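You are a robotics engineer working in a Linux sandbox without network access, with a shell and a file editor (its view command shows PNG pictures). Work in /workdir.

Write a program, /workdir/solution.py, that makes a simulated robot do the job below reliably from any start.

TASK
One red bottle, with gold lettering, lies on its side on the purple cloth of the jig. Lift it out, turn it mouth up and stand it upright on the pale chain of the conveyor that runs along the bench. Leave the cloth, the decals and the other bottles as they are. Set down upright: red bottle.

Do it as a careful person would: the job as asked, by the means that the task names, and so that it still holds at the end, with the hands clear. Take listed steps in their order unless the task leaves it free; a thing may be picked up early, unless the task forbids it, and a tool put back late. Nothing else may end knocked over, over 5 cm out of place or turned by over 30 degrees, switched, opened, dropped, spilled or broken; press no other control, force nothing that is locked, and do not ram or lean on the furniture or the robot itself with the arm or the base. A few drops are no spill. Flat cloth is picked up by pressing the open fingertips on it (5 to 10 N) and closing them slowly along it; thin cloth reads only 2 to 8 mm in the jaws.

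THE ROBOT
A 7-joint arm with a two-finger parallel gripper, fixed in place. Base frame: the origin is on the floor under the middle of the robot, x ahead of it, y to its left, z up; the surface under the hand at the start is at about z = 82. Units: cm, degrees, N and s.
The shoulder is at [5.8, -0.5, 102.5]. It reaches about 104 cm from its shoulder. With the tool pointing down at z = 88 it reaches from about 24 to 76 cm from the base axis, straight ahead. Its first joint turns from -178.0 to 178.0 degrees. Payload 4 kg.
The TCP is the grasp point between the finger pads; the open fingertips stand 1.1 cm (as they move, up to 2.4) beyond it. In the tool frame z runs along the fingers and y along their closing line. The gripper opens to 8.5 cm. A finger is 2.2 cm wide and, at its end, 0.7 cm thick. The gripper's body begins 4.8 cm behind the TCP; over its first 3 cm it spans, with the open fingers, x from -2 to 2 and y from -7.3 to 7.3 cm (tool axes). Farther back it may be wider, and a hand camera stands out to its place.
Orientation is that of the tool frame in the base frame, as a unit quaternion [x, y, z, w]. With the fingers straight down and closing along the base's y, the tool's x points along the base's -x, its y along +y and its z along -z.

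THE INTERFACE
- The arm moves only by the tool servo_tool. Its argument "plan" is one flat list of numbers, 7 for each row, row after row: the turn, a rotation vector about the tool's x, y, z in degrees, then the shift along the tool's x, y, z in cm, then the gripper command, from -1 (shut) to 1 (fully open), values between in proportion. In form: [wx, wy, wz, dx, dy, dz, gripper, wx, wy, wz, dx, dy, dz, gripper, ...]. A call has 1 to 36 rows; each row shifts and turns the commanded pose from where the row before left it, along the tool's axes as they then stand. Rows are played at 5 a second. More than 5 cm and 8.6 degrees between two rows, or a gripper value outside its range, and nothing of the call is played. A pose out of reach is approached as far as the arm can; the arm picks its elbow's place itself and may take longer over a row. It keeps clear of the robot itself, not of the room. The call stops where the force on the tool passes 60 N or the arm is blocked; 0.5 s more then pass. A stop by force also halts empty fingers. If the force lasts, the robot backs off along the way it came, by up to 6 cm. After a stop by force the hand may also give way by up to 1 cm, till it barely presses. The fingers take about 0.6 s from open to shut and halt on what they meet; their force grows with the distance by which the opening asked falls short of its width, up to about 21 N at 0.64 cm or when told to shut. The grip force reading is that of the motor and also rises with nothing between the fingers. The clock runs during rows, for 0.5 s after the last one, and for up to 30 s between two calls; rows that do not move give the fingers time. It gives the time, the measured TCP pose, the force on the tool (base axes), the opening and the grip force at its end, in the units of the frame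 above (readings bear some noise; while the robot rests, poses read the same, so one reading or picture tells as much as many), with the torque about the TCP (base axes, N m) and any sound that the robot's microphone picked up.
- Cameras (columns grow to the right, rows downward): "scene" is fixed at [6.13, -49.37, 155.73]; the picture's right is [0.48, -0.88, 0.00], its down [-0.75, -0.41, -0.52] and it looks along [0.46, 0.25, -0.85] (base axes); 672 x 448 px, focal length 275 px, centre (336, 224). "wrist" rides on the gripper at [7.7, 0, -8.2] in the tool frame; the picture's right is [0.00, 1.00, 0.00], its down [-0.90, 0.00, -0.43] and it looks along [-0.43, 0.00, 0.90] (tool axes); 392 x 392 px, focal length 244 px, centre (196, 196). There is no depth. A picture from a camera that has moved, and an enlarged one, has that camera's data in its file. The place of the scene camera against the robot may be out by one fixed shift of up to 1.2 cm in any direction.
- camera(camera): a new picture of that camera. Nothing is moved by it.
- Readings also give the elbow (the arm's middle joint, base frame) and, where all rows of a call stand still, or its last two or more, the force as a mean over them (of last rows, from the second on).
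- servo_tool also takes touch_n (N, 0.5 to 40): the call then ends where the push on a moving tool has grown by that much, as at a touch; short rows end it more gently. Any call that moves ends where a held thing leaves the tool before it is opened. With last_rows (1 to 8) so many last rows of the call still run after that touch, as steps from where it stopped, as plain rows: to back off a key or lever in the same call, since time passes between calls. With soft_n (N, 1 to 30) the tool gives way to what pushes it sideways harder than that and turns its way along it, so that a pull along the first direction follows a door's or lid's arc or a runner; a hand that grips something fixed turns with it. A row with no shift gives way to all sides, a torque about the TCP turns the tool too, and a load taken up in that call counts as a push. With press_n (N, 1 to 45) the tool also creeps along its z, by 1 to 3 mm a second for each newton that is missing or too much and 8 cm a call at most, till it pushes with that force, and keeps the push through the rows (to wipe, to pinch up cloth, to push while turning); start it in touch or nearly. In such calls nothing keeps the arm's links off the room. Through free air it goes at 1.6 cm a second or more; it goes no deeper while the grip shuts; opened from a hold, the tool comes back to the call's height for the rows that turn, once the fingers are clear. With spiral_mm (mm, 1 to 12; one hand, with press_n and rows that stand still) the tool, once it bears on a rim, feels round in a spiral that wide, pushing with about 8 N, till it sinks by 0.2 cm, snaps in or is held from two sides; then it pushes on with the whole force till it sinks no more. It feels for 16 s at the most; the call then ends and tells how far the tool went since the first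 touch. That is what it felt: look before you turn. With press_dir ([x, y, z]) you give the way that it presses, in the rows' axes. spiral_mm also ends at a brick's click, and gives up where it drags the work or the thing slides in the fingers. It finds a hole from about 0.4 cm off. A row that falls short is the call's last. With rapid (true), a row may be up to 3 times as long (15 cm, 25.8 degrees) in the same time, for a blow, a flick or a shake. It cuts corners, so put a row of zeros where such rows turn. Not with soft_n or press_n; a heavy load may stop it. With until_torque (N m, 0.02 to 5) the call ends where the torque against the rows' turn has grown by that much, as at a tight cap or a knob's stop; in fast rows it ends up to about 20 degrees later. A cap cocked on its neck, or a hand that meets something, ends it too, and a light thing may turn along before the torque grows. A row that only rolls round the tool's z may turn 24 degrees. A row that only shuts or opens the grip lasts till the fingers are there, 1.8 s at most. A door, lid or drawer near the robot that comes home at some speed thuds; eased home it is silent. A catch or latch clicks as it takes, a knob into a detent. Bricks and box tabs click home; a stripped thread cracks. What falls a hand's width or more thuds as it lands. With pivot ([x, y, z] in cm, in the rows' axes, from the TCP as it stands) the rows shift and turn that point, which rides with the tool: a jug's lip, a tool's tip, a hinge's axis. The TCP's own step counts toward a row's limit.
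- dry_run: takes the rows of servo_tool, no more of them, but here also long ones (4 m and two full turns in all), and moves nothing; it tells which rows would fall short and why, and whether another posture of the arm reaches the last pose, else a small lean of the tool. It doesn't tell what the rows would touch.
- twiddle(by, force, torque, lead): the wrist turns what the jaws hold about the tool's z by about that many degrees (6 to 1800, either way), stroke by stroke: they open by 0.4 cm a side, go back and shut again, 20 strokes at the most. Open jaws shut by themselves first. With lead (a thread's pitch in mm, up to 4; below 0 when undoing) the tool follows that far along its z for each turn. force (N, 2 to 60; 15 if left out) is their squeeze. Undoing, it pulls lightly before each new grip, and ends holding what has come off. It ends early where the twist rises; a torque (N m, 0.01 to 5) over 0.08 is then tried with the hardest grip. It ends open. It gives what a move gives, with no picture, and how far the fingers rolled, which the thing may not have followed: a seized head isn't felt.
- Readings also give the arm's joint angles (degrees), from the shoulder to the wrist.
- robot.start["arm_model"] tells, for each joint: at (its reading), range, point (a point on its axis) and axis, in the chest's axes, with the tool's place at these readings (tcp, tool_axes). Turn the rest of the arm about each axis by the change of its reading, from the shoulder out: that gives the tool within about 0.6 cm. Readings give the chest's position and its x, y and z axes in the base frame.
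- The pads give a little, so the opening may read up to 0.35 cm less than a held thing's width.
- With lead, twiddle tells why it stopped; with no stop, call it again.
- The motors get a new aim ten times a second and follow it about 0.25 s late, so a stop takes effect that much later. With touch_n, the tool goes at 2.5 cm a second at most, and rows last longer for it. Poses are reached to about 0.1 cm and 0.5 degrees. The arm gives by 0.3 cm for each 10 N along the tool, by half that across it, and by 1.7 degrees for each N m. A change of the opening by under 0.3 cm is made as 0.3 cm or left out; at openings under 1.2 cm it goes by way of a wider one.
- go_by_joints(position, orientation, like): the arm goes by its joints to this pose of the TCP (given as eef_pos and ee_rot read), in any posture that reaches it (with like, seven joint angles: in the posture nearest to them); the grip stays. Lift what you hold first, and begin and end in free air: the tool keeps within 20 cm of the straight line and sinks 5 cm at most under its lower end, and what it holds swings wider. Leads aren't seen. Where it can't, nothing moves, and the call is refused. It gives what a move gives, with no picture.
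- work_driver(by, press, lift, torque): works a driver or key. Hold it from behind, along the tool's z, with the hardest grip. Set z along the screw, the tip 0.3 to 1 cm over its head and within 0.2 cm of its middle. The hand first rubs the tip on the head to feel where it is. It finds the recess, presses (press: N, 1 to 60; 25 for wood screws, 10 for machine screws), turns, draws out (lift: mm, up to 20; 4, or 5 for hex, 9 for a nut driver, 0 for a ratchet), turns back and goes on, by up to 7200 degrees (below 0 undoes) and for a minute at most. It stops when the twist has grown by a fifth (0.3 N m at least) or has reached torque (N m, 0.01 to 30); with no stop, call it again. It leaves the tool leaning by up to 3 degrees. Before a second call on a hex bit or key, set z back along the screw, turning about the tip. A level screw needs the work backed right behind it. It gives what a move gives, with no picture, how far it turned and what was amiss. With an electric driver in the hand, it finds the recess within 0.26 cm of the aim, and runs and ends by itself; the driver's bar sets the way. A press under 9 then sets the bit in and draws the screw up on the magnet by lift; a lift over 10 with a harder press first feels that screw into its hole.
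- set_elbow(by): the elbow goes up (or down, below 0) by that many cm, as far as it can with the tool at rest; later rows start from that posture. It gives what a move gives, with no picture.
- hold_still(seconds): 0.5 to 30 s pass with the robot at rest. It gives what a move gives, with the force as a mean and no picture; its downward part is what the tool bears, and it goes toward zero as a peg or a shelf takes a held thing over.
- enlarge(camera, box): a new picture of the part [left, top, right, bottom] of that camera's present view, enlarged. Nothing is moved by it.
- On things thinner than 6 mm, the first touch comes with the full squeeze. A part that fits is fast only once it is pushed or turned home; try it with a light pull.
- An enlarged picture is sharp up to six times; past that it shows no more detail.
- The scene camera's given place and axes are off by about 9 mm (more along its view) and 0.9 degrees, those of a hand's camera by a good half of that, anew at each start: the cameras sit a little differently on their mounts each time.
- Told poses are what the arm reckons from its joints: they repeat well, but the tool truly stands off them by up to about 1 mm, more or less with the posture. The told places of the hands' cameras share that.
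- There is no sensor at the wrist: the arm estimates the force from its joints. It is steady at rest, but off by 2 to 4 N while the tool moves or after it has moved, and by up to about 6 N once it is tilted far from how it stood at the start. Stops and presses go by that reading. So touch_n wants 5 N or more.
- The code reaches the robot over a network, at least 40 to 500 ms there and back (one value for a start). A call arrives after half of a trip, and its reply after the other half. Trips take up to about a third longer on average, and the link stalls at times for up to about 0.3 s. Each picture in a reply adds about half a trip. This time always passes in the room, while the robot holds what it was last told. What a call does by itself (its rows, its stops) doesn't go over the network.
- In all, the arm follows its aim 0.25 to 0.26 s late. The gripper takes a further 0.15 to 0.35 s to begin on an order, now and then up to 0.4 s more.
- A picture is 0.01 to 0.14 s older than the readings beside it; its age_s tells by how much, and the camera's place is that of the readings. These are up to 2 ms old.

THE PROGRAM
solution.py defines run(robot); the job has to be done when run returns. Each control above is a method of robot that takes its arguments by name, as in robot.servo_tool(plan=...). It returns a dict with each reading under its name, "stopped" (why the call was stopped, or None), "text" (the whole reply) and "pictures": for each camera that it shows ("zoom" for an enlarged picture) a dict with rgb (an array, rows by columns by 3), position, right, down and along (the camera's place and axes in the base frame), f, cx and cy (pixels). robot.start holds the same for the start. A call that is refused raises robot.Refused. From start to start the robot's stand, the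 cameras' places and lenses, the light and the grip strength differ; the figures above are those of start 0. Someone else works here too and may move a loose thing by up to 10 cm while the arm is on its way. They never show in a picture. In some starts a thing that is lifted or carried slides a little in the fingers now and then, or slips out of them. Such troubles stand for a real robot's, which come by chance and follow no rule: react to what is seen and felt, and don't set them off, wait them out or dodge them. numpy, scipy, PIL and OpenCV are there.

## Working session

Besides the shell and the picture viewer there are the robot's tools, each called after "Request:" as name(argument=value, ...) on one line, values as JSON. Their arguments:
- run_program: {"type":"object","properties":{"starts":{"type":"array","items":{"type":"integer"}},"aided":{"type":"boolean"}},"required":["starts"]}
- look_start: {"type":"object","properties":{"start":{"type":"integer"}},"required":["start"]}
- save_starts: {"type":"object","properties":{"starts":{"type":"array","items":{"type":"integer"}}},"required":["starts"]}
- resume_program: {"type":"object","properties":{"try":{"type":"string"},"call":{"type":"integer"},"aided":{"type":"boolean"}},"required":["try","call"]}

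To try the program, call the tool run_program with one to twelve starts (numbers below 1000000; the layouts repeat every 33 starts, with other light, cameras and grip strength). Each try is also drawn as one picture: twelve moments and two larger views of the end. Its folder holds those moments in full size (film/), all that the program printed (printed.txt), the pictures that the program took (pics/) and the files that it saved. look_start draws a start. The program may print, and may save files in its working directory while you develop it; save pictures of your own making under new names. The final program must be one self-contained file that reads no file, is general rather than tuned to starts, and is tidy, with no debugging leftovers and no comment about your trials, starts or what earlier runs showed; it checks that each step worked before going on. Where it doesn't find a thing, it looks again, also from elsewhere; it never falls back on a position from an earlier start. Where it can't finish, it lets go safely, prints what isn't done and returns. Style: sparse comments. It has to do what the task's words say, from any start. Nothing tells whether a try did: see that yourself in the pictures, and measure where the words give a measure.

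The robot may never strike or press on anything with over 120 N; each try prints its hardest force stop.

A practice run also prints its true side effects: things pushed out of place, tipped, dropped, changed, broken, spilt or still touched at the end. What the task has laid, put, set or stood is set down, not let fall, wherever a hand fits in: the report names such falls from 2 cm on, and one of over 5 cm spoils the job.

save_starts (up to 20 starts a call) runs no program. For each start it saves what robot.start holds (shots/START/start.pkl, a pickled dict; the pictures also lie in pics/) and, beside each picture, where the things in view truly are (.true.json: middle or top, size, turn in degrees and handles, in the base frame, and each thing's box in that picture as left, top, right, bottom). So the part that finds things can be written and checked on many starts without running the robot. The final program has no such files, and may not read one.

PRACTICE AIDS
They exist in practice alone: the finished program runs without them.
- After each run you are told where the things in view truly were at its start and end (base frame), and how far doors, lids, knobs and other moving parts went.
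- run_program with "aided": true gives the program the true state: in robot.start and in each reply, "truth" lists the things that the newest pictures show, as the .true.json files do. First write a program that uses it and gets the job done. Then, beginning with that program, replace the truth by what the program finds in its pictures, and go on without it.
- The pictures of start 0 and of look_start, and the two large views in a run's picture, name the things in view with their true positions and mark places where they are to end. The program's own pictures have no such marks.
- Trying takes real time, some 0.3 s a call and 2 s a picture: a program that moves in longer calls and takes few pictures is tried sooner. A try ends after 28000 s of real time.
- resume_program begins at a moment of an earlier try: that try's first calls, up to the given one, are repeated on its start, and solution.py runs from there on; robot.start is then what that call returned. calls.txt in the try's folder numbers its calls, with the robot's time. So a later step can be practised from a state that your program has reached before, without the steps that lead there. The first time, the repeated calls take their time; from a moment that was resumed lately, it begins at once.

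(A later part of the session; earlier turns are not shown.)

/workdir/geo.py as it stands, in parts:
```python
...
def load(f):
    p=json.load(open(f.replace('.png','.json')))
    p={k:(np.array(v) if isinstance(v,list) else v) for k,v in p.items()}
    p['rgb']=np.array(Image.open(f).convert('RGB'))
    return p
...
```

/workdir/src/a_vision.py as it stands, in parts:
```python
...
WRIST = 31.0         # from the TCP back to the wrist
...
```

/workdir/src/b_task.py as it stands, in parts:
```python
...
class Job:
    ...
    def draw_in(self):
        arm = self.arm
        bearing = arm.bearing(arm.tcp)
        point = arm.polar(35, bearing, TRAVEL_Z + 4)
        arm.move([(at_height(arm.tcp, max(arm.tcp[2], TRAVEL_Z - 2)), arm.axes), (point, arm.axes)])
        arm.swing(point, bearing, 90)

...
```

Request:
run_program(starts=[111,112,113,114,115,116])

```text
start 111: the program ran to its end; ended at 78 s after 34 calls; force stops 0; side effects: none; picture: runs/035_start111/film.png
truly, at the start (base frame, cm): red bottle with a gold name middle [25.7, -60.7, 88.5], turned -91.0 degrees; conveyor chain middle [73.5, -26.5, 84.4], turned -90.0 degrees; banded red bottle middle [20.3, -29.9, 92.4], turned 88.0 degrees; banded red bottle middle [27.5, -23.3, 92.4], turned 82.0 degrees; red bottle with a crooked band middle [40.8, -26.9, 92.4], turned -150.0 degrees; square gold decal middle [39.1, -37.4, 82.9], its own corners [[38.1, -35.4, 83.3], [37.1, -38.4, 82.7], [40.2, -39.3, 82.6], [41.1, -36.3, 83.1]], 100% lying open; square gold decal middle [38.6, -39.3, 82.7], its own corners [[37.7, -37.2, 82.9], [36.4, -40.1, 82.6], [39.4, -41.4, 82.5], [40.7, -38.5, 82.8]], 100% lying open; banded red bottle middle [45.0, -15.5, 92.4], turned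 -80.0 degrees; square gold decal middle [42.3, -39.0, 82.7], its own corners [[40.6, -37.5, 82.9], [40.8, -40.7, 82.6], [44.0, -40.5, 82.6], [43.8, -37.3, 82.9]], 100% lying open; purple cloth middle [19.2, -61.3, 84.3], its own corners [[11.8, -53.6, 81.4], [10.2, -67.9, 82.2], [26.3, -69.9, 82.7], [28.3, -54.2, 83.4]], 85% lying open; clear film sheet middle [46.4, -37.7, 83.0], its own corners [[37.2, -31.0, 84.2], [37.2, -44.7, 82.5], [55.1, -43.6, 82.5], [56.2, -31.4, 84.1]], 100% lying open; clear film sheet middle [47.2, -40.8, 82.8], its own corners [[38.6, -33.9, 83.6], [37.1, -48.2, 82.5], [56.2, -47.8, 82.5], [56.8, -33.3, 83.7]], 100% lying open; square gold decal middle [49.0, -39.8, 82.6], its own corners [[47.8, -37.8, 82.8], [47.1, -40.9, 82.6], [50.2, -41.7, 82.5], [51.0, -38.6, 82.7]], 100% lying open; gold name decal middle [43.0, -52.9, 82.5], its own corners [[37.9, -51.8, 82.4], [38.4, -55.3, 82.5], [48.1, -54.0, 82.5], [47.6, -50.4, 82.5]], 100% lying open; gold name decal middle [48.4, -45.9, 82.5], its own corners [[52.8, -48.6, 82.5], [53.5, -45.1, 82.5], [43.9, -43.1, 82.5], [43.2, -46.6, 82.5]], 100% lying open; steel decal tray middle [47.6, -47.9, 82.9], turned -90.0 degrees
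truly, at the end (base frame, cm): red bottle with a gold name middle [25.0, -60.7, 88.6], turned -91.0 degrees; conveyor chain middle [73.5, -26.5, 84.4], turned -90.0 degrees; purple cloth middle [19.3, -61.3, 84.2], its own corners [[11.9, -53.6, 81.5], [10.3, -67.8, 82.1], [26.3, -69.9, 82.6], [28.5, -54.3, 83.2]], 85% lying open; yellow backing board middle [20.5, -81.6, 82.3], turned -90.0 degrees; banded red bottle middle [20.3, -29.9, 92.4], turned 88.0 degrees; gold name decal middle [43.0, -52.9, 82.5], its own corners [[37.9, -51.8, 82.4], [38.4, -55.3, 82.5], [48.1, -54.0, 82.5], [47.6, -50.4, 82.5]], 100% lying open; square gold decal middle [38.6, -39.3, 82.7], its own corners [[37.7, -37.2, 82.9], [36.4, -40.1, 82.6], [39.4, -41.4, 82.5], [40.7, -38.5, 82.8]], 100% lying open; spare release sheet middle [36.7, -82.8, 82.2], its own corners [[10.2, -70.5, 82.3], [14.0, -98.7, 82.3], [62.0, -100.9, 82.0], [63.9, -63.6, 82.0]], 100% lying open; used release sheet middle [36.6, -83.4, 82.2], its own corners [[9.3, -69.1, 82.2], [14.6, -99.9, 82.3], [61.9, -102.1, 82.0], [64.0, -64.9, 82.0]], 100% lying open; tray liner middle [46.9, -50.8, 82.4], its own corners [[37.1, -41.0, 82.4], [37.1, -60.0, 82.4], [56.5, -61.0, 82.4], [56.9, -41.0, 82.4]], 100% lying open; tray liner middle [46.9, -50.6, 82.4], its own corners [[38.1, -41.0, 82.4], [38.1, -59.6, 82.4], [55.5, -60.6, 82.4], [55.9, -41.0, 82.4]], 100% lying open; square gold decal middle [39.1, -37.4, 82.9], its own corners [[38.1, -35.4, 83.3], [37.1, -38.4, 82.7], [40.2, -39.3, 82.6], [41.1, -36.3, 83.1]], 100% lying open; tray liner middle [47.5, -50.4, 82.5], its own corners [[38.9, -41.0, 82.5], [38.8, -59.2, 82.5], [56.0, -60.3, 82.4], [56.4, -41.1, 82.4]], 100% lying open; steel decal tray middle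 [47.6, -47.9, 82.9], turned -90.0 degrees; square gold decal middle [42.3, -39.0, 82.7], its own corners [[40.6, -37.5, 82.9], [40.8, -40.7, 82.6], [44.0, -40.5, 82.6], [43.8, -37.3, 82.9]], 100% lying open; gold name decal middle [51.6, -57.1, 82.5], its own corners [[46.4, -56.2, 82.5], [47.1, -59.8, 82.5], [56.7, -58.0, 82.7], [56.1, -54.5, 82.5]], 100% lying open
truly, parts that move: emergency stop slides from 0 (shut) to 9 (open) mm: 0 at the start, 0 to 0 on the way, 0 at the end
Starting over: the bottle slipped out of the fingers.
Not done: the red bottle is not standing on the chain, because the arm did not get where it was sent (stopped in row 2: the arm was blocked; the commanded pose is now the measured one).

start 112: the program ran to its end; ended at 114 s after 52 calls; force stops 0; side effects: none; picture: runs/035_start112/film.png
truly, at the start (base frame, cm): red bottle with a gold name middle [25.7, -55.7, 88.5], turned -91.0 degrees; conveyor chain middle [73.5, -21.5, 84.4], turned -90.0 degrees; banded red bottle middle [45.0, -10.5, 92.4], turned -80.0 degrees; banded red bottle middle [27.5, -18.3, 92.4], turned 82.0 degrees; red bottle with a crooked band middle [40.8, -21.9, 92.4], turned -150.0 degrees; banded red bottle middle [55.5, -12.0, 92.4], turned -110.0 degrees; emergency stop middle [61.1, 6.2, 90.9], slid to 0.0 (shut 0.0, open 0.9); gold name decal middle [47.6, 2.8, 82.0], its own corners [[42.6, 4.3, 82.0], [42.8, 0.7, 82.0], [52.6, 1.3, 82.0], [52.4, 4.9, 82.0]], 100% lying open; banded red bottle middle [20.3, -24.9, 92.4], turned 88.0 degrees; film with spare decals middle [47.8, 11.5, 82.0], its own corners [[41.1, 23.5, 82.0], [41.0, -0.5, 82.0], [54.5, -0.5, 82.0], [54.6, 23.5, 82.0]], 100% lying open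; red stop key middle [61.1, 11.6, 89.3], slid to -0.0 (shut 0.0, open 0.6); gold band decal middle [43.3, 14.5, 82.0], its own corners [[41.7, 22.0, 82.0], [42.3, 7.0, 82.0], [44.9, 7.0, 82.0], [44.3, 22.0, 82.0]], 100% lying open; gold band decal middle [47.6, 14.5, 82.0], its own corners [[46.3, 22.0, 82.0], [46.3, 7.0, 82.0], [48.9, 7.0, 82.0], [48.9, 22.0, 82.0]], 100% lying open; green start key middle [61.1, 15.4, 89.3], slid to -0.0 (shut 0.0, open 0.6); flaked band decal middle [51.9, 14.5, 82.0], its own corners [[50.9, 22.0, 82.0], [50.3, 7.0, 82.0], [52.9, 7.0, 82.0], [53.5, 22.0, 82.0]], 100% lying open; speed dial middle [61.1, 19.7, 89.0], turned to 90.0 degrees (shut 0.0, open 180.0)
truly, at the end (base frame, cm): red bottle with a gold name middle [74.4, -37.9, 95.8], turned -90.0 degrees; conveyor chain middle [73.5, -21.5, 84.4], turned -90.0 degrees; square gold decal middle [55.1, -32.9, 82.8], its own corners [[53.7, -31.3, 83.1], [53.4, -34.4, 82.6], [56.6, -34.6, 82.6], [56.8, -31.5, 83.0]], 100% lying open; square gold decal middle [49.0, -34.8, 82.6], its own corners [[47.8, -32.8, 82.8], [47.1, -35.9, 82.6], [50.2, -36.7, 82.5], [51.0, -33.6, 82.7]], 100% lying open; gold name decal middle [48.4, -40.9, 82.5], its own corners [[52.8, -43.6, 82.5], [53.5, -40.1, 82.5], [43.9, -38.1, 82.5], [43.2, -41.6, 82.5]], 100% lying open; clear film sheet middle [47.2, -35.8, 82.8], its own corners [[38.6, -28.9, 83.6], [37.1, -43.2, 82.5], [56.2, -42.8, 82.5], [56.8, -28.3, 83.7]], 100% lying open; steel decal tray middle [47.6, -42.9, 82.9], turned -90.0 degrees; clear film sheet middle [46.4, -32.7, 83.0], its own corners [[37.2, -26.0, 84.2], [37.2, -39.7, 82.5], [55.1, -38.6, 82.5], [56.2, -26.4, 84.1]], 100% lying open; red bottle with a crooked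 band middle [40.8, -21.9, 92.4], turned -150.0 degrees; tray liner middle [47.5, -45.4, 82.5], its own corners [[38.9, -36.0, 82.5], [38.8, -54.2, 82.5], [56.0, -55.3, 82.4], [56.4, -36.1, 82.4]], 100% lying open; tray liner middle [46.9, -45.6, 82.4], its own corners [[38.1, -36.0, 82.4], [38.1, -54.6, 82.4], [55.5, -55.6, 82.4], [55.9, -36.0, 82.4]], 100% lying open; tray liner middle [46.9, -45.8, 82.4], its own corners [[37.1, -36.0, 82.4], [37.1, -55.0, 82.4], [56.5, -56.0, 82.4], [56.9, -36.0, 82.4]], 100% lying open; gold name decal middle [51.6, -52.1, 82.5], its own corners [[46.4, -51.2, 82.5], [47.1, -54.8, 82.5], [56.7, -53.0, 82.7], [56.1, -49.5, 82.5]], 100% lying open; square gold decal middle [42.3, -34.0, 82.7], its own corners [[40.6, -32.5, 82.9], [40.8, -35.7, 82.6], [44.0, -35.5, 82.6], [43.8, -32.3, 82.9]], 100% lying open; banded red bottle middle [55.5, -12.0, 92.4], turned -110.0 degrees; gold name decal middle [43.0, -47.9, 82.5], its own corners [[37.9, -46.8, 82.4], [38.4, -50.3, 82.5], [48.1, -49.0, 82.5], [47.6, -45.4, 82.5]], 100% lying open
truly, parts that move: emergency stop slides from 0 (shut) to 9 (open) mm: 0 at the start, 0 to 0 on the way, 0 at the end; red stop key slides from 0 (shut) to 6 (open) mm: -0 at the start, -0 to -0 on the way, -0 at the end; green start key slides from 0 (shut) to 6 (open) mm: -0 at the start, -0 to -0 on the way, -0 at the end; speed dial turns from 0 (shut) to 180 (open) degrees: 90 at the start, 90 to 90 on the way, 90 at the end; laser switch turns from -25 (shut) to 25 (open) degrees: 25 at the start, 25 to 25 on the way, 25 at the end
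Done: the red bottle stands upright on the chain.

start 113: the program ran to its end; ended at 103 s after 52 calls; force stops 0; side effects: none; picture: runs/035_start113/film.png
truly, at the start (base frame, cm): red bottle with a gold name middle [25.7, -60.7, 88.5], turned -91.0 degrees; conveyor chain middle [73.5, -26.5, 84.4], turned -90.0 degrees; banded red bottle middle [45.0, -15.5, 92.4], turned -80.0 degrees; banded red bottle middle [55.5, -17.0, 92.4], turned -110.0 degrees; emergency stop middle [61.1, 1.2, 90.9], slid to 0.0 (shut 0.0, open 0.9); gold name decal middle [47.6, -2.2, 82.0], its own corners [[42.6, -0.7, 82.0], [42.8, -4.3, 82.0], [52.6, -3.8, 82.0], [52.4, -0.2, 82.0]], 100% lying open; red stop key middle [61.1, 6.6, 89.3], slid to -0.0 (shut 0.0, open 0.6); red bottle with a crooked band middle [40.8, -26.9, 92.4], turned -150.0 degrees; film with spare decals middle [47.8, 6.5, 82.0], its own corners [[41.1, 18.5, 82.0], [41.0, -5.5, 82.0], [54.5, -5.5, 82.0], [54.6, 18.5, 82.0]], 100% lying open; gold band decal middle [47.6, 9.5, 82.0], its own corners [[46.3, 17.0, 82.0], [46.3, 2.0, 82.0], [48.9, 2.0, 82.0], [48.9, 17.0, 82.0]], 100% lying open; gold band decal middle [43.3, 9.5, 82.0], its own corners [[41.7, 16.9, 82.0], [42.3, 2.0, 82.0], [44.9, 2.0, 82.0], [44.3, 17.0, 82.0]], 100% lying open; banded red bottle middle [27.5, -23.3, 92.4], turned 82.0 degrees; flaked band decal middle [51.9, 9.5, 82.0], its own corners [[50.9, 17.0, 82.0], [50.3, 2.0, 82.0], [52.9, 1.9, 82.0], [53.5, 16.9, 82.0]], 100% lying open; speed dial middle [61.1, 14.7, 89.0], turned to 90.0 degrees (shut 0.0, open 180.0); conveyor main switch middle [61.1, 19.3, 89.0], turned to 90.0 degrees (shut 0.0, open 90.0); banded red bottle middle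 [20.3, -29.9, 92.4], turned 88.0 degrees
truly, at the end (base frame, cm): red bottle with a gold name middle [74.2, -43.0, 95.8], turned -91.0 degrees; conveyor chain middle [73.5, -26.5, 84.4], turned -90.0 degrees; square gold decal middle [55.1, -38.0, 82.8], its own corners [[53.6, -36.3, 83.1], [53.4, -39.4, 82.6], [56.6, -39.6, 82.6], [56.8, -36.5, 83.0]], 100% lying open; square gold decal middle [49.0, -39.8, 82.6], its own corners [[47.8, -37.9, 82.8], [47.1, -41.0, 82.6], [50.2, -41.7, 82.5], [50.9, -38.6, 82.7]], 100% lying open; gold name decal middle [48.4, -45.9, 82.5], its own corners [[52.8, -48.6, 82.5], [53.5, -45.1, 82.5], [43.9, -43.1, 82.5], [43.2, -46.6, 82.5]], 100% lying open; clear film sheet middle [47.2, -40.8, 82.8], its own corners [[38.6, -34.0, 83.6], [37.1, -48.3, 82.5], [56.2, -47.8, 82.5], [56.8, -33.3, 83.7]], 100% lying open; steel decal tray middle [47.6, -47.9, 82.9], turned -90.0 degrees; red bottle with a crooked band middle [40.8, -26.9, 92.4], turned -150.0 degrees; clear film sheet middle [46.4, -37.7, 83.0], its own corners [[37.2, -31.0, 84.2], [37.2, -44.7, 82.5], [55.0, -43.6, 82.5], [56.2, -31.4, 84.1]], 100% lying open; tray liner middle [47.5, -50.4, 82.5], its own corners [[38.8, -41.0, 82.5], [38.8, -59.2, 82.5], [56.0, -60.3, 82.4], [56.4, -41.1, 82.4]], 100% lying open; tray liner middle [46.9, -50.6, 82.4], its own corners [[38.0, -41.0, 82.4], [38.0, -59.6, 82.4], [55.5, -60.6, 82.4], [55.9, -41.0, 82.4]], 100% lying open; tray liner middle [46.9, -50.8, 82.4], its own corners [[37.0, -41.0, 82.4], [37.0, -60.0, 82.4], [56.5, -61.0, 82.4], [56.9, -41.0, 82.4]], 100% lying open; gold name decal middle [51.6, -57.1, 82.5], its own corners [[46.4, -56.3, 82.5], [47.1, -59.8, 82.5], [56.7, -58.0, 82.7], [56.0, -54.5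, 82.5]], 100% lying open; square gold decal middle [42.3, -39.0, 82.7], its own corners [[40.6, -37.5, 82.9], [40.8, -40.7, 82.6], [44.0, -40.5, 82.6], [43.8, -37.3, 82.9]], 100% lying open; gold name decal middle [43.0, -52.9, 82.5], its own corners [[37.9, -51.8, 82.4], [38.4, -55.3, 82.5], [48.1, -54.0, 82.5], [47.6, -50.4, 82.5]], 100% lying open; square gold decal middle [39.1, -37.4, 82.9], its own corners [[38.1, -35.4, 83.3], [37.1, -38.4, 82.7], [40.2, -39.3, 82.6], [41.1, -36.3, 83.1]], 100% lying open
truly, parts that move: emergency stop slides from 0 (shut) to 9 (open) mm: 0 at the start, 0 to 0 on the way, 0 at the end; red stop key slides from 0 (shut) to 6 (open) mm: -0 at the start, -0 to -0 on the way, -0 at the end; speed dial turns from 0 (shut) to 180 (open) degrees: 90 at the start, 90 to 90 on the way, 90 at the end; conveyor main switch turns from 0 (shut) to 90 (open) degrees: 90 at the start, 90 to 90 on the way, 90 at the end; laser switch turns from -25 (shut) to 25 (open) degrees: 25 at the start, 25 to 25 on the way, 25 at the end
Done: the red bottle stands upright on the chain.

start 114: the program ran to its end; ended at 101 s after 62 calls; force stops 0; side effects: none; picture: runs/035_start114/film.png
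truly, at the start (base frame, cm): red bottle with a gold name middle [25.7, -55.7, 88.5], turned -91.0 degrees; conveyor chain middle [73.5, -21.5, 84.4], turned -90.0 degrees; banded red bottle middle [20.3, -24.9, 92.4], turned 88.0 degrees; banded red bottle middle [27.5, -18.3, 92.4], turned 82.0 degrees; purple cloth middle [19.2, -56.3, 84.3], its own corners [[11.8, -48.6, 81.4], [10.2, -62.9, 82.2], [26.3, -64.9, 82.7], [28.3, -49.2, 83.4]], 85% lying open; square gold decal middle [38.5, -34.3, 82.7], its own corners [[37.7, -32.2, 82.9], [36.4, -35.1, 82.6], [39.4, -36.4, 82.5], [40.7, -33.5, 82.8]], 100% lying open; red bottle with a crooked band middle [40.8, -21.9, 92.4], turned -150.0 degrees; square gold decal middle [39.1, -32.4, 82.9], its own corners [[38.1, -30.4, 83.3], [37.1, -33.4, 82.7], [40.2, -34.3, 82.6], [41.1, -31.3, 83.1]], 100% lying open; square gold decal middle [42.3, -34.0, 82.7], its own corners [[40.6, -32.5, 82.9], [40.8, -35.7, 82.6], [44.0, -35.5, 82.6], [43.8, -32.3, 82.9]], 100% lying open
truly, at the end (base frame, cm): red bottle with a gold name middle [72.9, -37.7, 95.8], turned -83.0 degrees; conveyor chain middle [73.5, -21.5, 84.4], turned -90.0 degrees; square gold decal middle [55.1, -33.0, 82.8], its own corners [[53.6, -31.3, 83.1], [53.4, -34.4, 82.6], [56.6, -34.6, 82.6], [56.8, -31.5, 83.0]], 100% lying open; square gold decal middle [49.0, -34.8, 82.6], its own corners [[47.8, -32.9, 82.8], [47.1, -36.0, 82.6], [50.2, -36.7, 82.5], [50.9, -33.6, 82.7]], 100% lying open; gold name decal middle [48.4, -40.9, 82.5], its own corners [[52.8, -43.6, 82.5], [53.5, -40.1, 82.5], [43.9, -38.1, 82.5], [43.2, -41.6, 82.5]], 100% lying open; clear film sheet middle [47.2, -35.8, 82.8], its own corners [[38.6, -29.0, 83.6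], [37.1, -43.3, 82.5], [56.2, -42.8, 82.5], [56.8, -28.3, 83.7]], 100% lying open; red bottle with a crooked band middle [40.8, -21.9, 92.4], turned -150.0 degrees; steel decal tray middle [47.6, -42.9, 82.9], turned -90.0 degrees; clear film sheet middle [46.4, -32.7, 83.0], its own corners [[37.2, -26.0, 84.2], [37.2, -39.7, 82.5], [55.0, -38.6, 82.5], [56.2, -26.4, 84.1]], 100% lying open; tray liner middle [47.5, -45.4, 82.5], its own corners [[38.8, -36.0, 82.5], [38.8, -54.2, 82.5], [56.0, -55.3, 82.4], [56.4, -36.1, 82.4]], 100% lying open; tray liner middle [46.9, -45.6, 82.4], its own corners [[38.0, -36.0, 82.4], [38.0, -54.6, 82.4], [55.5, -55.6, 82.4], [55.9, -36.0, 82.4]], 100% lying open; tray liner middle [46.9, -45.8, 82.4], its own corners [[37.0, -36.0, 82.4], [37.0, -55.0, 82.4], [56.5, -56.0, 82.4], [56.9, -36.0, 82.4]], 100% lying open; square gold decal middle [42.3, -34.0, 82.7], its own corners [[40.6, -32.5, 82.9], [40.8, -35.7, 82.6], [44.0, -35.5, 82.6], [43.8, -32.3, 82.9]], 100% lying open; banded red bottle middle [55.5, -12.0, 92.4], turned -110.0 degrees; gold name decal middle [43.0, -47.9, 82.5], its own corners [[37.9, -46.8, 82.4], [38.4, -50.3, 82.5], [48.1, -49.0, 82.5], [47.6, -45.4, 82.5]], 100% lying open; square gold decal middle [39.1, -32.4, 82.9], its own corners [[38.1, -30.4, 83.3], [37.1, -33.4, 82.7], [40.2, -34.3, 82.6], [41.1, -31.3, 83.1]], 100% lying open
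truly, parts that move: emergency stop slides from 0 (shut) to 9 (open) mm: 0 at the start, 0 to 0 on the way, 0 at the end
Done: the red bottle stands upright on the chain.

start 115: the program ran to its end; ended at 105 s after 54 calls; force stops 0; side effects: none; picture: runs/035_start115/film.png
truly, at the start (base frame, cm): red bottle with a gold name middle [25.7, -60.7, 88.5], turned -91.0 degrees; conveyor chain middle [73.5, -26.5, 84.4], turned -90.0 degrees; banded red bottle middle [20.3, -29.9, 92.4], turned 88.0 degrees; banded red bottle middle [27.5, -23.3, 92.4], turned 82.0 degrees; red bottle with a crooked band middle [40.8, -26.9, 92.4], turned -150.0 degrees; square gold decal middle [39.1, -37.4, 82.9], its own corners [[38.1, -35.4, 83.3], [37.1, -38.4, 82.7], [40.2, -39.3, 82.6], [41.1, -36.3, 83.1]], 100% lying open; square gold decal middle [38.5, -39.3, 82.7], its own corners [[37.7, -37.2, 82.9], [36.4, -40.1, 82.6], [39.4, -41.4, 82.5], [40.7, -38.5, 82.8]], 100% lying open; purple cloth middle [19.2, -61.3, 84.3], its own corners [[11.8, -53.6, 81.4], [10.2, -67.9, 82.2], [26.3, -69.9, 82.7], [28.3, -54.2, 83.4]], 85% lying open; square gold decal middle [42.3, -39.0, 82.7], its own corners [[40.6, -37.5, 82.9], [40.8, -40.7, 82.6], [44.0, -40.5, 82.6], [43.8, -37.3, 82.9]], 100% lying open; banded red bottle middle [45.0, -15.5, 92.4], turned -80.0 degrees; clear film sheet middle [46.4, -37.7, 83.0], its own corners [[37.2, -31.0, 84.2], [37.2, -44.7, 82.5], [55.0, -43.6, 82.5], [56.2, -31.4, 84.1]], 100% lying open; clear film sheet middle [47.2, -40.8, 82.8], its own corners [[38.6, -34.0, 83.6], [37.1, -48.3, 82.5], [56.2, -47.8, 82.5], [56.8, -33.3, 83.7]], 100% lying open; gold name decal middle [43.0, -52.9, 82.5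], its own corners [[37.9, -51.8, 82.4], [38.4, -55.3, 82.5], [48.1, -54.0, 82.5], [47.6, -50.4, 82.5]], 100% lying open; square gold decal middle [49.0, -39.8, 82.6], its own corners [[47.8, -37.9, 82.8], [47.1, -41.0, 82.6], [50.2, -41.7, 82.5], [50.9, -38.6, 82.7]], 100% lying open
truly, at the end (base frame, cm): red bottle with a gold name middle [74.3, -42.7, 95.8], turned -89.0 degrees; conveyor chain middle [73.5, -26.5, 84.4], turned -90.0 degrees; square gold decal middle [55.1, -38.0, 82.8], its own corners [[53.6, -36.3, 83.1], [53.4, -39.4, 82.6], [56.6, -39.6, 82.6], [56.8, -36.5, 83.0]], 100% lying open; square gold decal middle [49.0, -39.8, 82.6], its own corners [[47.8, -37.9, 82.8], [47.1, -41.0, 82.6], [50.2, -41.7, 82.5], [50.9, -38.6, 82.7]], 100% lying open; gold name decal middle [48.4, -45.9, 82.5], its own corners [[52.8, -48.6, 82.5], [53.5, -45.1, 82.5], [43.9, -43.1, 82.5], [43.2, -46.6, 82.5]], 100% lying open; clear film sheet middle [47.2, -40.8, 82.8], its own corners [[38.6, -34.0, 83.6], [37.1, -48.3, 82.5], [56.2, -47.8, 82.5], [56.8, -33.3, 83.7]], 100% lying open; steel decal tray middle [47.6, -47.9, 82.9], turned -90.0 degrees; clear film sheet middle [46.4, -37.7, 83.0], its own corners [[37.2, -31.0, 84.2], [37.2, -44.7, 82.5], [55.0, -43.6, 82.5], [56.2, -31.4, 84.1]], 100% lying open; red bottle with a crooked band middle [40.8, -26.9, 92.4], turned -150.0 degrees; tray liner middle [47.5, -50.4, 82.5], its own corners [[38.8, -41.0, 82.5], [38.8, -59.2, 82.5], [56.0, -60.3, 82.4], [56.4, -41.1, 82.4]], 100% lying open; tray liner middle [46.9, -50.6, 82.4], its own corners [[38.0, -41.0, 82.4], [38.0, -59.6, 82.4], [55.5, -60.6, 82.4], [55.9, -41.0, 82.4]], 100% lying open; tray liner middle [46.9, -50.8, 82.4], its own corners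 [[37.0, -41.0, 82.4], [37.0, -60.0, 82.4], [56.5, -61.0, 82.4], [56.9, -41.0, 82.4]], 100% lying open; gold name decal middle [51.6, -57.1, 82.5], its own corners [[46.4, -56.3, 82.5], [47.1, -59.8, 82.5], [56.7, -58.0, 82.7], [56.0, -54.5, 82.5]], 100% lying open; square gold decal middle [42.3, -39.0, 82.7], its own corners [[40.6, -37.5, 82.9], [40.8, -40.7, 82.6], [44.0, -40.5, 82.6], [43.8, -37.3, 82.9]], 100% lying open; gold name decal middle [43.0, -52.9, 82.5], its own corners [[37.9, -51.8, 82.4], [38.4, -55.3, 82.5], [48.1, -54.0, 82.5], [47.6, -50.4, 82.5]], 100% lying open; square gold decal middle [39.1, -37.4, 82.9], its own corners [[38.1, -35.4, 83.3], [37.1, -38.4, 82.7], [40.2, -39.3, 82.6], [41.1, -36.3, 83.1]], 100% lying open
truly, parts that move: emergency stop slides from 0 (shut) to 9 (open) mm: 0 at the start, 0 to 0 on the way, 0 at the end
Done: the red bottle stands upright on the chain.

start 116: the program ran to its end; ended at 112 s after 56 calls; force stops 0; side effects: none; picture: runs/035_start116/film.png
truly, at the start (base frame, cm): red bottle with a gold name middle [25.7, -55.7, 88.5], turned -91.0 degrees; conveyor chain middle [73.5, -21.5, 84.4], turned -90.0 degrees; red bottle with a crooked band middle [40.8, -21.9, 92.4], turned -150.0 degrees; banded red bottle middle [45.0, -10.5, 92.4], turned -80.0 degrees; banded red bottle middle [27.5, -18.3, 92.4], turned 82.0 degrees; banded red bottle middle [55.5, -12.0, 92.4], turned -110.0 degrees; banded red bottle middle [20.3, -24.9, 92.4], turned 88.0 degrees; square gold decal middle [39.1, -32.4, 82.9], its own corners [[38.1, -30.4, 83.3], [37.1, -33.4, 82.7], [40.2, -34.3, 82.6], [41.1, -31.3, 83.1]], 100% lying open; clear film sheet middle [46.4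, -32.7, 83.0], its own corners [[37.2, -26.0, 84.2], [37.2, -39.7, 82.5], [55.0, -38.6, 82.5], [56.2, -26.4, 84.1]], 100% lying open; square gold decal middle [42.3, -34.0, 82.7], its own corners [[40.6, -32.5, 82.9], [40.8, -35.7, 82.6], [44.0, -35.5, 82.6], [43.8, -32.3, 82.9]], 100% lying open; square gold decal middle [38.5, -34.3, 82.7], its own corners [[37.7, -32.2, 82.9], [36.4, -35.1, 82.6], [39.4, -36.4, 82.5], [40.7, -33.5, 82.8]], 100% lying open; square gold decal middle [49.0, -34.8, 82.6], its own corners [[47.8, -32.9, 82.8], [47.1, -36.0, 82.6], [50.2, -36.7, 82.5], [50.9, -33.6, 82.7]], 100% lying open; clear film sheet middle [47.2, -35.8, 82.8], its own corners [[38.6, -29.0, 83.6], [37.1, -43.3, 82.5], [56.2, -42.8, 82.5], [56.8, -28.3, 83.7]], 100% lying open; square gold decal middle [55.1, -33.0, 82.8], its own corners [[53.6, -31.3, 83.1], [53.4, -34.4, 82.6], [56.6, -34.6, 82.6], [56.8, -31.5, 83.0]], 100% lying open; gold name decal middle [47.6, 2.8, 82.0], its own corners [[42.6, 4.3, 82.0], [42.8, 0.7, 82.0], [52.6, 1.2, 82.0], [52.4, 4.8, 82.0]], 100% lying open; emergency stop middle [61.1, 6.2, 90.9], slid to 0.0 (shut 0.0, open 0.9)
truly, at the end (base frame, cm): red bottle with a gold name middle [74.0, -38.7, 95.8], turned -90.0 degrees; conveyor chain middle [73.5, -21.5, 84.4], turned -90.0 degrees; gold name decal middle [48.4, -40.9, 82.5], its own corners [[52.8, -43.6, 82.5], [53.5, -40.1, 82.5], [43.9, -38.1, 82.5], [43.2, -41.6, 82.5]], 100% lying open; clear film sheet middle [47.2, -35.8, 82.8], its own corners [[38.6, -29.0, 83.6], [37.1, -43.3, 82.5], [56.2, -42.8, 82.5], [56.8, -28.3, 83.7]], 100% lying open; steel decal tray middle [47.6, -42.9, 82.9], turned -90.0 degrees; clear film sheet middle [46.4, -32.7, 83.0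], its own corners [[37.2, -26.0, 84.2], [37.2, -39.7, 82.5], [55.0, -38.6, 82.5], [56.2, -26.4, 84.1]], 100% lying open; tray liner middle [47.5, -45.4, 82.5], its own corners [[38.8, -36.0, 82.5], [38.8, -54.2, 82.5], [56.0, -55.3, 82.4], [56.4, -36.1, 82.4]], 100% lying open; red bottle with a crooked band middle [40.8, -21.9, 92.4], turned -150.0 degrees; tray liner middle [46.9, -45.6, 82.4], its own corners [[38.0, -36.0, 82.4], [38.0, -54.6, 82.4], [55.5, -55.6, 82.4], [55.9, -36.0, 82.4]], 100% lying open; tray liner middle [46.9, -45.8, 82.4], its own corners [[37.0, -36.0, 82.4], [37.0, -55.0, 82.4], [56.5, -56.0, 82.4], [56.9, -36.0, 82.4]], 100% lying open; square gold decal middle [42.3, -34.0, 82.7], its own corners [[40.6, -32.5, 82.9], [40.8, -35.7, 82.6], [44.0, -35.5, 82.6], [43.8, -32.3, 82.9]], 100% lying open; gold name decal middle [43.0, -47.9, 82.5], its own corners [[37.9, -46.8, 82.4], [38.4, -50.3, 82.5], [48.1, -49.0, 82.5], [47.6, -45.4, 82.5]], 100% lying open; banded red bottle middle [55.5, -12.0, 92.4], turned -110.0 degrees; laser cord middle [47.4, -49.9, 139.8]; gold name decal middle [50.4, -55.9, 82.5], its own corners [[45.2, -55.5, 82.5], [46.3, -58.9, 82.9], [55.6, -56.3, 82.4], [54.7, -52.8, 82.6]], 100% lying open; square gold decal middle [39.1, -32.4, 82.9], its own corners [[38.1, -30.4, 83.3], [37.1, -33.4, 82.7], [40.2, -34.3, 82.6], [41.1, -31.3, 83.1]], 100% lying open
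truly, parts that move: emergency stop slides from 0 (shut) to 9 (open) mm: 0 at the start, 0 to 0 on the way, 0 at the end; laser switch turns from -25 (shut) to 25 (open) degrees: 25 at the start, 25 to 25 on the way, 25 at the end
Done: the red bottle stands upright on the chain.
```

```bash
cd /workdir; tail -12 runs/035_start111/calls.txt; ls runs/035_start111 runs/035_start111/film; ls runs/035_start111/pics | tail -12
```

```text
23 48.7 s camera
24 50.0 s servo_tool
25 55.1 s servo_tool
26 57.4 s servo_tool
27 60.5 s servo_tool
28 60.9 s camera
29 63.8 s servo_tool
30 67.1 s servo_tool
31 71.8 s servo_tool
32 74.7 s servo_tool
33 76.2 s servo_tool
34 77.5 s servo_tool
runs/035_start111:
calls.txt
film
film.png
pics
printed.txt
solution.py

runs/035_start111/film:
00_0s.png
01_8s.png
02_13s.png
03_25s.png
04_31s.png
05_38s.png
06_44s.png
07_50s.png
08_55s.png
09_67s.png
10_75s.png
11_78s.png
011_wrist.json
011_wrist.png
016_wrist.json
016_wrist.png
020_wrist.json
020_wrist.png
028_wrist.json
028_wrist.png
030_wrist.json
030_wrist.png
038_wrist.json
038_wrist.png
```

View /workdir/runs/035_start111/film.png

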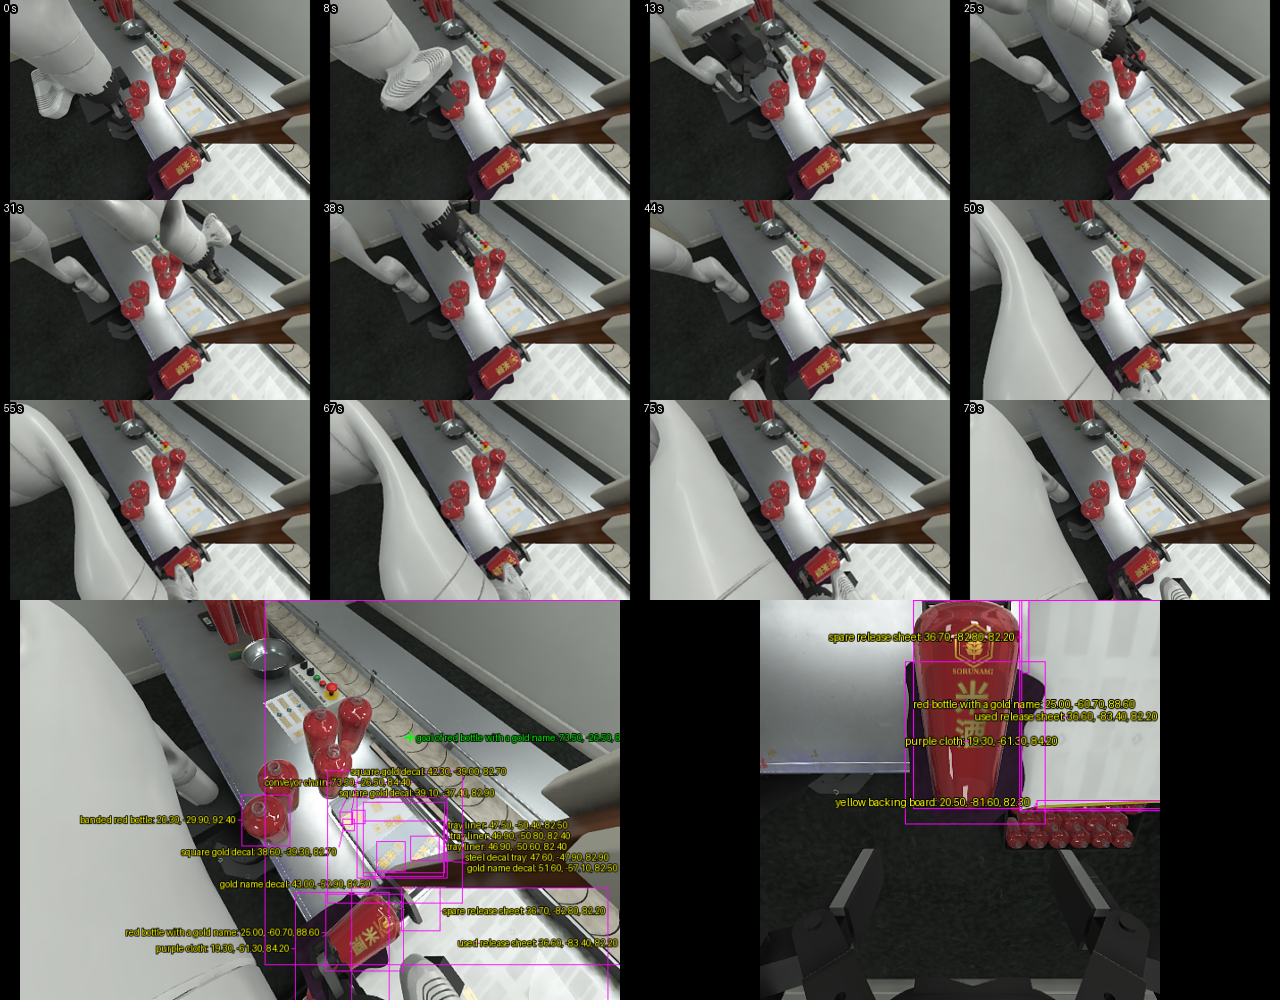

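```bash
cd /workdir && cat src/a_vision.py src/b_task.py > solution.py && cat >> solution.py <<'EOF'

def run(robot):
    s=robot.start
    print({k:s[k] for k in ('eef_pos','ee_rot','finger_gap','joint angles','elbow','chest position','stopped','force')}); print(s['text'][:300])
    job=Job(robot); arm=job.arm; print(arm.shoulder, arm.pitch, np.linalg.norm(arm.tcp-WRIST*arm.axes[:,2]-arm.shoulder))
    so=robot.servo_tool
    class R:
        Refused=robot.Refused
        def __getattr__(self,n): return getattr(robot,n)
        def servo_tool(self,**kw):
            print(np.reshape(kw['plan'],(-1,7))[:3].round(2)); print('DRY',robot.dry_run(plan=kw['plan'])['text'][:400])
            o=so(**kw); print(o['text'][:600]); return o
    arm.robot=R()
    try: job.draw_in()
    except Trouble as t: print(t)
EOF
```

```text
(no output)
```

Request:
resume_program(try="035_start111", call=33)

```text
start 111: the program ran to its end; ended at 78 s after 2 calls; force stops 0; side effects: none; picture: runs/036_start111/film.png
truly, at the start (base frame, cm): red bottle with a gold name middle [25.7, -60.7, 88.5], turned -91.0 degrees; conveyor chain middle [73.5, -26.5, 84.4], turned -90.0 degrees; banded red bottle middle [20.3, -29.9, 92.4], turned 88.0 degrees; banded red bottle middle [27.5, -23.3, 92.4], turned 82.0 degrees; red bottle with a crooked band middle [40.8, -26.9, 92.4], turned -150.0 degrees; square gold decal middle [39.1, -37.4, 82.9], its own corners [[38.1, -35.4, 83.3], [37.1, -38.4, 82.7], [40.2, -39.3, 82.6], [41.1, -36.3, 83.1]], 100% lying open; square gold decal middle [38.6, -39.3, 82.7], its own corners [[37.7, -37.2, 82.9], [36.4, -40.1, 82.6], [39.4, -41.4, 82.5], [40.7, -38.5, 82.8]], 100% lying open; banded red bottle middle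 [45.0, -15.5, 92.4], turned -80.0 degrees; square gold decal middle [42.3, -39.0, 82.7], its own corners [[40.6, -37.5, 82.9], [40.8, -40.7, 82.6], [44.0, -40.5, 82.6], [43.8, -37.3, 82.9]], 100% lying open; purple cloth middle [19.2, -61.3, 84.3], its own corners [[11.8, -53.6, 81.4], [10.2, -67.9, 82.2], [26.3, -69.9, 82.7], [28.3, -54.2, 83.4]], 85% lying open; clear film sheet middle [46.4, -37.7, 83.0], its own corners [[37.2, -31.0, 84.2], [37.2, -44.7, 82.5], [55.1, -43.6, 82.5], [56.2, -31.4, 84.1]], 100% lying open; clear film sheet middle [47.2, -40.8, 82.8], its own corners [[38.6, -33.9, 83.6], [37.1, -48.2, 82.5], [56.2, -47.8, 82.5], [56.8, -33.3, 83.7]], 100% lying open; square gold decal middle [49.0, -39.8, 82.6], its own corners [[47.8, -37.8, 82.8], [47.1, -40.9, 82.6], [50.2, -41.7, 82.5], [51.0, -38.6, 82.7]], 100% lying open; gold name decal middle [43.0, -52.9, 82.5], its own corners [[37.9, -51.8, 82.4], [38.4, -55.3, 82.5], [48.1, -54.0, 82.5], [47.6, -50.4, 82.5]], 100% lying open; gold name decal middle [48.4, -45.9, 82.5], its own corners [[52.8, -48.6, 82.5], [53.5, -45.1, 82.5], [43.9, -43.1, 82.5], [43.2, -46.6, 82.5]], 100% lying open; steel decal tray middle [47.6, -47.9, 82.9], turned -90.0 degrees
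truly, at the end (base frame, cm): red bottle with a gold name middle [25.0, -60.7, 88.6], turned -91.0 degrees; conveyor chain middle [73.5, -26.5, 84.4], turned -90.0 degrees; purple cloth middle [19.3, -61.3, 84.2], its own corners [[11.9, -53.6, 81.5], [10.3, -67.8, 82.1], [26.3, -69.9, 82.6], [28.5, -54.3, 83.2]], 85% lying open; yellow backing board middle [20.5, -81.6, 82.3], turned -90.0 degrees; banded red bottle middle [20.3, -29.9, 92.4], turned 88.0 degrees; gold name decal middle [43.0, -52.9, 82.5], its own corners [[37.9, -51.8, 82.4], [38.4, -55.3, 82.5], [48.1, -54.0, 82.5], [47.6, -50.4, 82.5]], 100% lying open; square gold decal middle [38.6, -39.3, 82.7], its own corners [[37.7, -37.2, 82.9], [36.4, -40.1, 82.6], [39.4, -41.4, 82.5], [40.7, -38.5, 82.8]], 100% lying open; spare release sheet middle [36.7, -82.8, 82.2], its own corners [[10.2, -70.5, 82.3], [14.0, -98.7, 82.3], [62.0, -100.9, 82.0], [63.9, -63.6, 82.0]], 100% lying open; used release sheet middle [36.6, -83.4, 82.2], its own corners [[9.3, -69.1, 82.2], [14.6, -99.9, 82.3], [61.9, -102.1, 82.0], [64.0, -64.9, 82.0]], 100% lying open; tray liner middle [46.9, -50.8, 82.4], its own corners [[37.1, -41.0, 82.4], [37.1, -60.0, 82.4], [56.5, -61.0, 82.4], [56.9, -41.0, 82.4]], 100% lying open; tray liner middle [46.9, -50.6, 82.4], its own corners [[38.1, -41.0, 82.4], [38.1, -59.6, 82.4], [55.5, -60.6, 82.4], [55.9, -41.0, 82.4]], 100% lying open; square gold decal middle [39.1, -37.4, 82.9], its own corners [[38.1, -35.4, 83.3], [37.1, -38.4, 82.7], [40.2, -39.3, 82.6], [41.1, -36.3, 83.1]], 100% lying open; tray liner middle [47.5, -50.4, 82.5], its own corners [[38.9, -41.0, 82.5], [38.8, -59.2, 82.5], [56.0, -60.3, 82.4], [56.4, -41.1, 82.4]], 100% lying open; steel decal tray middle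 [47.6, -47.9, 82.9], turned -90.0 degrees; square gold decal middle [42.3, -39.0, 82.7], its own corners [[40.6, -37.5, 82.9], [40.8, -40.7, 82.6], [44.0, -40.5, 82.6], [43.8, -37.3, 82.9]], 100% lying open; gold name decal middle [48.4, -45.9, 82.5], its own corners [[52.8, -48.6, 82.5], [53.5, -45.1, 82.5], [43.9, -43.1, 82.5], [43.2, -46.6, 82.5]], 100% lying open
truly, parts that move: emergency stop slides from 0 (shut) to 9 (open) mm: 0 at the start, 0 to 0 on the way, 0 at the end
{'eef_pos': [18.74, -60.51, 106.41], 'ee_rot': [1.0, -0.004, -0.005, 0.003], 'finger_gap': 8.52, 'joint angles': [-75.4, 47.3, 9.5, 31.1, -6.5, 101.7, 80.0], 'elbow': [13.3, -30.1, 130.88], 'chest position': [0.02, 0.01, 102.48], 'stopped': 'stopped in row 3: the arm was blocked; the commanded pose is now the measured one', 'force': [-0.5, -0.3, -0.5]}
t: 76.2
eef_pos: [18.74, -60.51, 106.41]
ee_rot: [1.0, -0.004, -0.005, 0.003]
force: [-0.5, -0.3, -0.5]
wrist_torque: [0.26, -0.02, 0.01]
finger_gap: 8.52
grasp_force: 0.0
joint angles: [-75.4, 47.3, 9.5, 31.1, -6.5, 101.7, 80.0]
elbow: [13.3, -30.1, 130.88]
joints allow a turn about the tool's z of
[  5.52  -0.19 102.48] 90.57157402379148 70.84692273163297
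[[ 0.    0.    0.   -0.02  0.01 -1.89  1.  ]
 [ 0.    0.    0.   -0.6  -2.6  -0.61  1.  ]
 [ 0.    0.    0.   -0.6  -2.6  -0.61  1.  ]]
DRY every row is in reach
t: 77.8
eef_pos: [18.48, -60.46, 106.44]
ee_rot: [1.0, -0.007, -0.008, -0.005]
force: [-0.8, 0.2, -1.3]
wrist_torque: [0.13, -0.04, -0.12]
finger_gap: 8.52
grasp_force: 0.1
joint angles: [-75.7, 48.2, 9.6, 29.3, -6.5, 103.5, 79.9]
elbow: [13.22, -30.6, 130.5]
joints allow a turn about the tool's z of: [260.0, -100.0]
the wrist leant on something, up to 49 N
chest position: [0.01, 0.01, 102.48]
chest axes: [[1.0, 0.0, 0.0001], [0.0, 1.0, 0.0], [-0.0001, 0.0, 1.0]]
stops so far: 2
stopped in row 2: the arm was blocked; the commanded pose is now the measured one
the arm did not get where it was sent (stopped in row 2: the arm was blocked; the commanded pose is now the measured one)
```

```bash
cd /workdir && python - <<'EOF'
import json,glob
seen={}
for f in sorted(glob.glob('shots/*/pics/*.true.json')):
    d=json.load(open(f)); things=d if isinstance(d,list) else d.get('things',d)
    t0=[t for t in things if 'gold name' in t['name'] and 'bottle' in t['name']]
    for t in things:
        if any(k in t['name'] for k in ('laser','post','jig','boom','lamp')):
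            key=(t['name'],tuple(t0[0]['centre'][:2]) if t0 else None)
            if key not in seen:
                seen[key]=1; print(f.split('/')[1],key,{k:v for k,v in t.items() if k not in ('name',)})
EOF
ls runs/033_start105/film; cat runs/033_start105/pics/*scene.json 2>/dev/null | head -c 600; ls shots | tr '\n' ' '
```

```text
0 ('laser switch', (30.7, -50.7)) {'centre': [38.5, -46.9, 130.3], 'handles': [[38.0, -46.9, 130.6]], 'moves': 'turns', 'axis': [0.0, 1.0, 0.0], 'pivot': [39.6, -46.9, 129.8], 'now': 25.0, 'shut_open': [-25.0, 25.0], 'box': [422, 136, 430, 145]}
0 ('laser cord', (30.7, -50.7)) {'centre': [52.4, -44.9, 139.8], 'corners': [[55.4, -42.1, 138.0], [55.4, -42.0, 139.0], [46.5, -47.1, 145.0], [47.3, -47.5, 145.3]], 'top_z': 145.4, 'box': [446, 0, 455, 42]}
1 ('laser switch', (25.7, -60.7)) {'centre': [33.5, -56.9, 130.3], 'handles': [[33.0, -56.9, 130.6]], 'moves': 'turns', 'axis': [0.0, 1.0, 0.0], 'pivot': [34.6, -56.9, 129.8], 'now': 25.0, 'shut_open': [-25.0, 25.0], 'box': [178, 24, 197, 38]}
11 ('laser switch', (25.7, -55.7)) {'centre': [33.5, -51.8, 130.3], 'handles': [[33.0, -51.8, 130.6]], 'moves': 'turns', 'axis': [0.0, 1.0, 0.0], 'pivot': [34.6, -51.8, 129.8], 'now': 25.0, 'shut_open': [-25.0, 25.0], 'box': [238, 259, 258, 269]}
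11 ('laser plug', (25.7, -55.7)) {'centre': [45.6, -52.1, 128.5], 'size': [3.6, 4.0, 4.9], 'yaw': 90.0, 'tilt': 90, 'foot_top_z': [126.5, 130.5], 'box': [381, 235, 412, 282]}
19 ('laser cord', (25.7, -55.7)) {'centre': [47.4, -49.9, 139.8], 'corners': [[50.4, -47.1, 138.0], [50.4, -47.0, 139.0], [41.5, -52.1, 145.0], [42.3, -52.5, 145.3]], 'top_z': 145.4, 'box': [422, 0, 436, 55]}
9 ('laser plug', (30.7, -50.7)) {'centre': [50.6, -47.1, 128.5], 'size': [3.6, 4.0, 4.9], 'yaw': 90.0, 'tilt': 90, 'foot_top_z': [126.5, 130.5], 'box': [205, 123, 212, 138]}
00_149s.png
01_157s.png
02_157s.png
03_165s.png
04_174s.png
05_185s.png
06_185s.png
07_198s.png
08_212s.png
09_226s.png
10_226s.png
11_228s.png
0 1 10 11 12 13 14 15 16 17 18 19 2 20 21 22 23 24 25 26 27 28 29 3 30 31 32 33 34 38 4 49 5 6 7 71 8 9 
```

```bash
cd /workdir && python - <<'EOF'
from PIL import Image
ims=[]
for f in ('runs/033_start105/film/10_226s.png','runs/032_start105/film/01_157s.png','runs/032_start105/film/07_254s.png'):
    try: im=Image.open(f).convert('RGB')
    except Exception as e: print(e); continue
    w,h=im.size; print(im.size); ims.append(im.crop((int(w*.58),int(h*.08),int(w*.98),int(h*.72))).resize((400,426),Image.LANCZOS))
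o=Image.new('RGB',(400*len(ims),426))
for i,im in enumerate(ims): o.paste(im,(400*i,0))
o.save('tmp/laser.png')
EOF
cat kin.py | head -40
```

```text
(640, 400)
(640, 400)
(640, 400)
import pickle, numpy as np
from scipy.spatial.transform import Rotation as Rot
from scipy.optimize import least_squares
np.set_printoptions(precision=1,suppress=True,linewidth=160)
def tool(heading, pitch):
    return Rot.from_euler('ZY', [heading, pitch], degrees=True).as_matrix() @ np.array([[0, 0, 1], [0, -1, 0], [1, 0, 0.]])
class Model:
    def __init__(s, start):
        m=start['arm_model']; o=np.array(start['chest position']); A=np.array(start['chest axes']).T
        s.at=np.array(m['at']); s.lim=np.array(m['range']); s.pts=np.array(m['point']+[m['tcp']])@A.T+o
        s.ax=np.array(m['axis'])@A.T; s.ax/=np.linalg.norm(s.ax,axis=1)[:,None]; s.R=Rot.from_quat(start['ee_rot']).as_matrix()
    def fk(s,q):
        T=Rot.from_rotvec(s.ax*np.radians(q-s.at)[:,None]).as_matrix(); R=np.eye(3); P=[s.pts[0]]
        for i in range(7):
            R=R@T[i]; P.append(P[-1]+R@(s.pts[i+1]-s.pts[i]))
        return np.array(P),R@s.R
    def ik(s,p,R,q0,q3=0):
        def f(q):
            P,Q=s.fk(q); return np.r_[P[-1]-p,Rot.from_matrix(Q.T@R).as_rotvec(degrees=True),.3*(q[2]-q3)]
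        r=least_squares(f,q0); return r.x
if __name__=='__main__':
    M=Model(pickle.load(open('shots/9/start.pkl','rb')))
    print(M.fk(np.array([-43.4, 65.8, -7.1, 87.5, -133.7, 61.2, 165.6]))[0][[3,5,7]])
    for name,off in [('A',(0,0,0)),('B',(-5,-10,0)),('C',(-5,-5,0))]:
        for h in (5,0,-15):
            R=tool(h,5); y=-32.5+31*np.sin(np.radians(h))
            for q3 in (-30,-15,0,15,30):
                q=M.ik(np.array([78.5,y,89.5])+off,R,np.array([-43,65,0,87,-133,61,165.]),q3)
                print(name,h,q,'elbow',M.fk(q)[0][3]-off)
```

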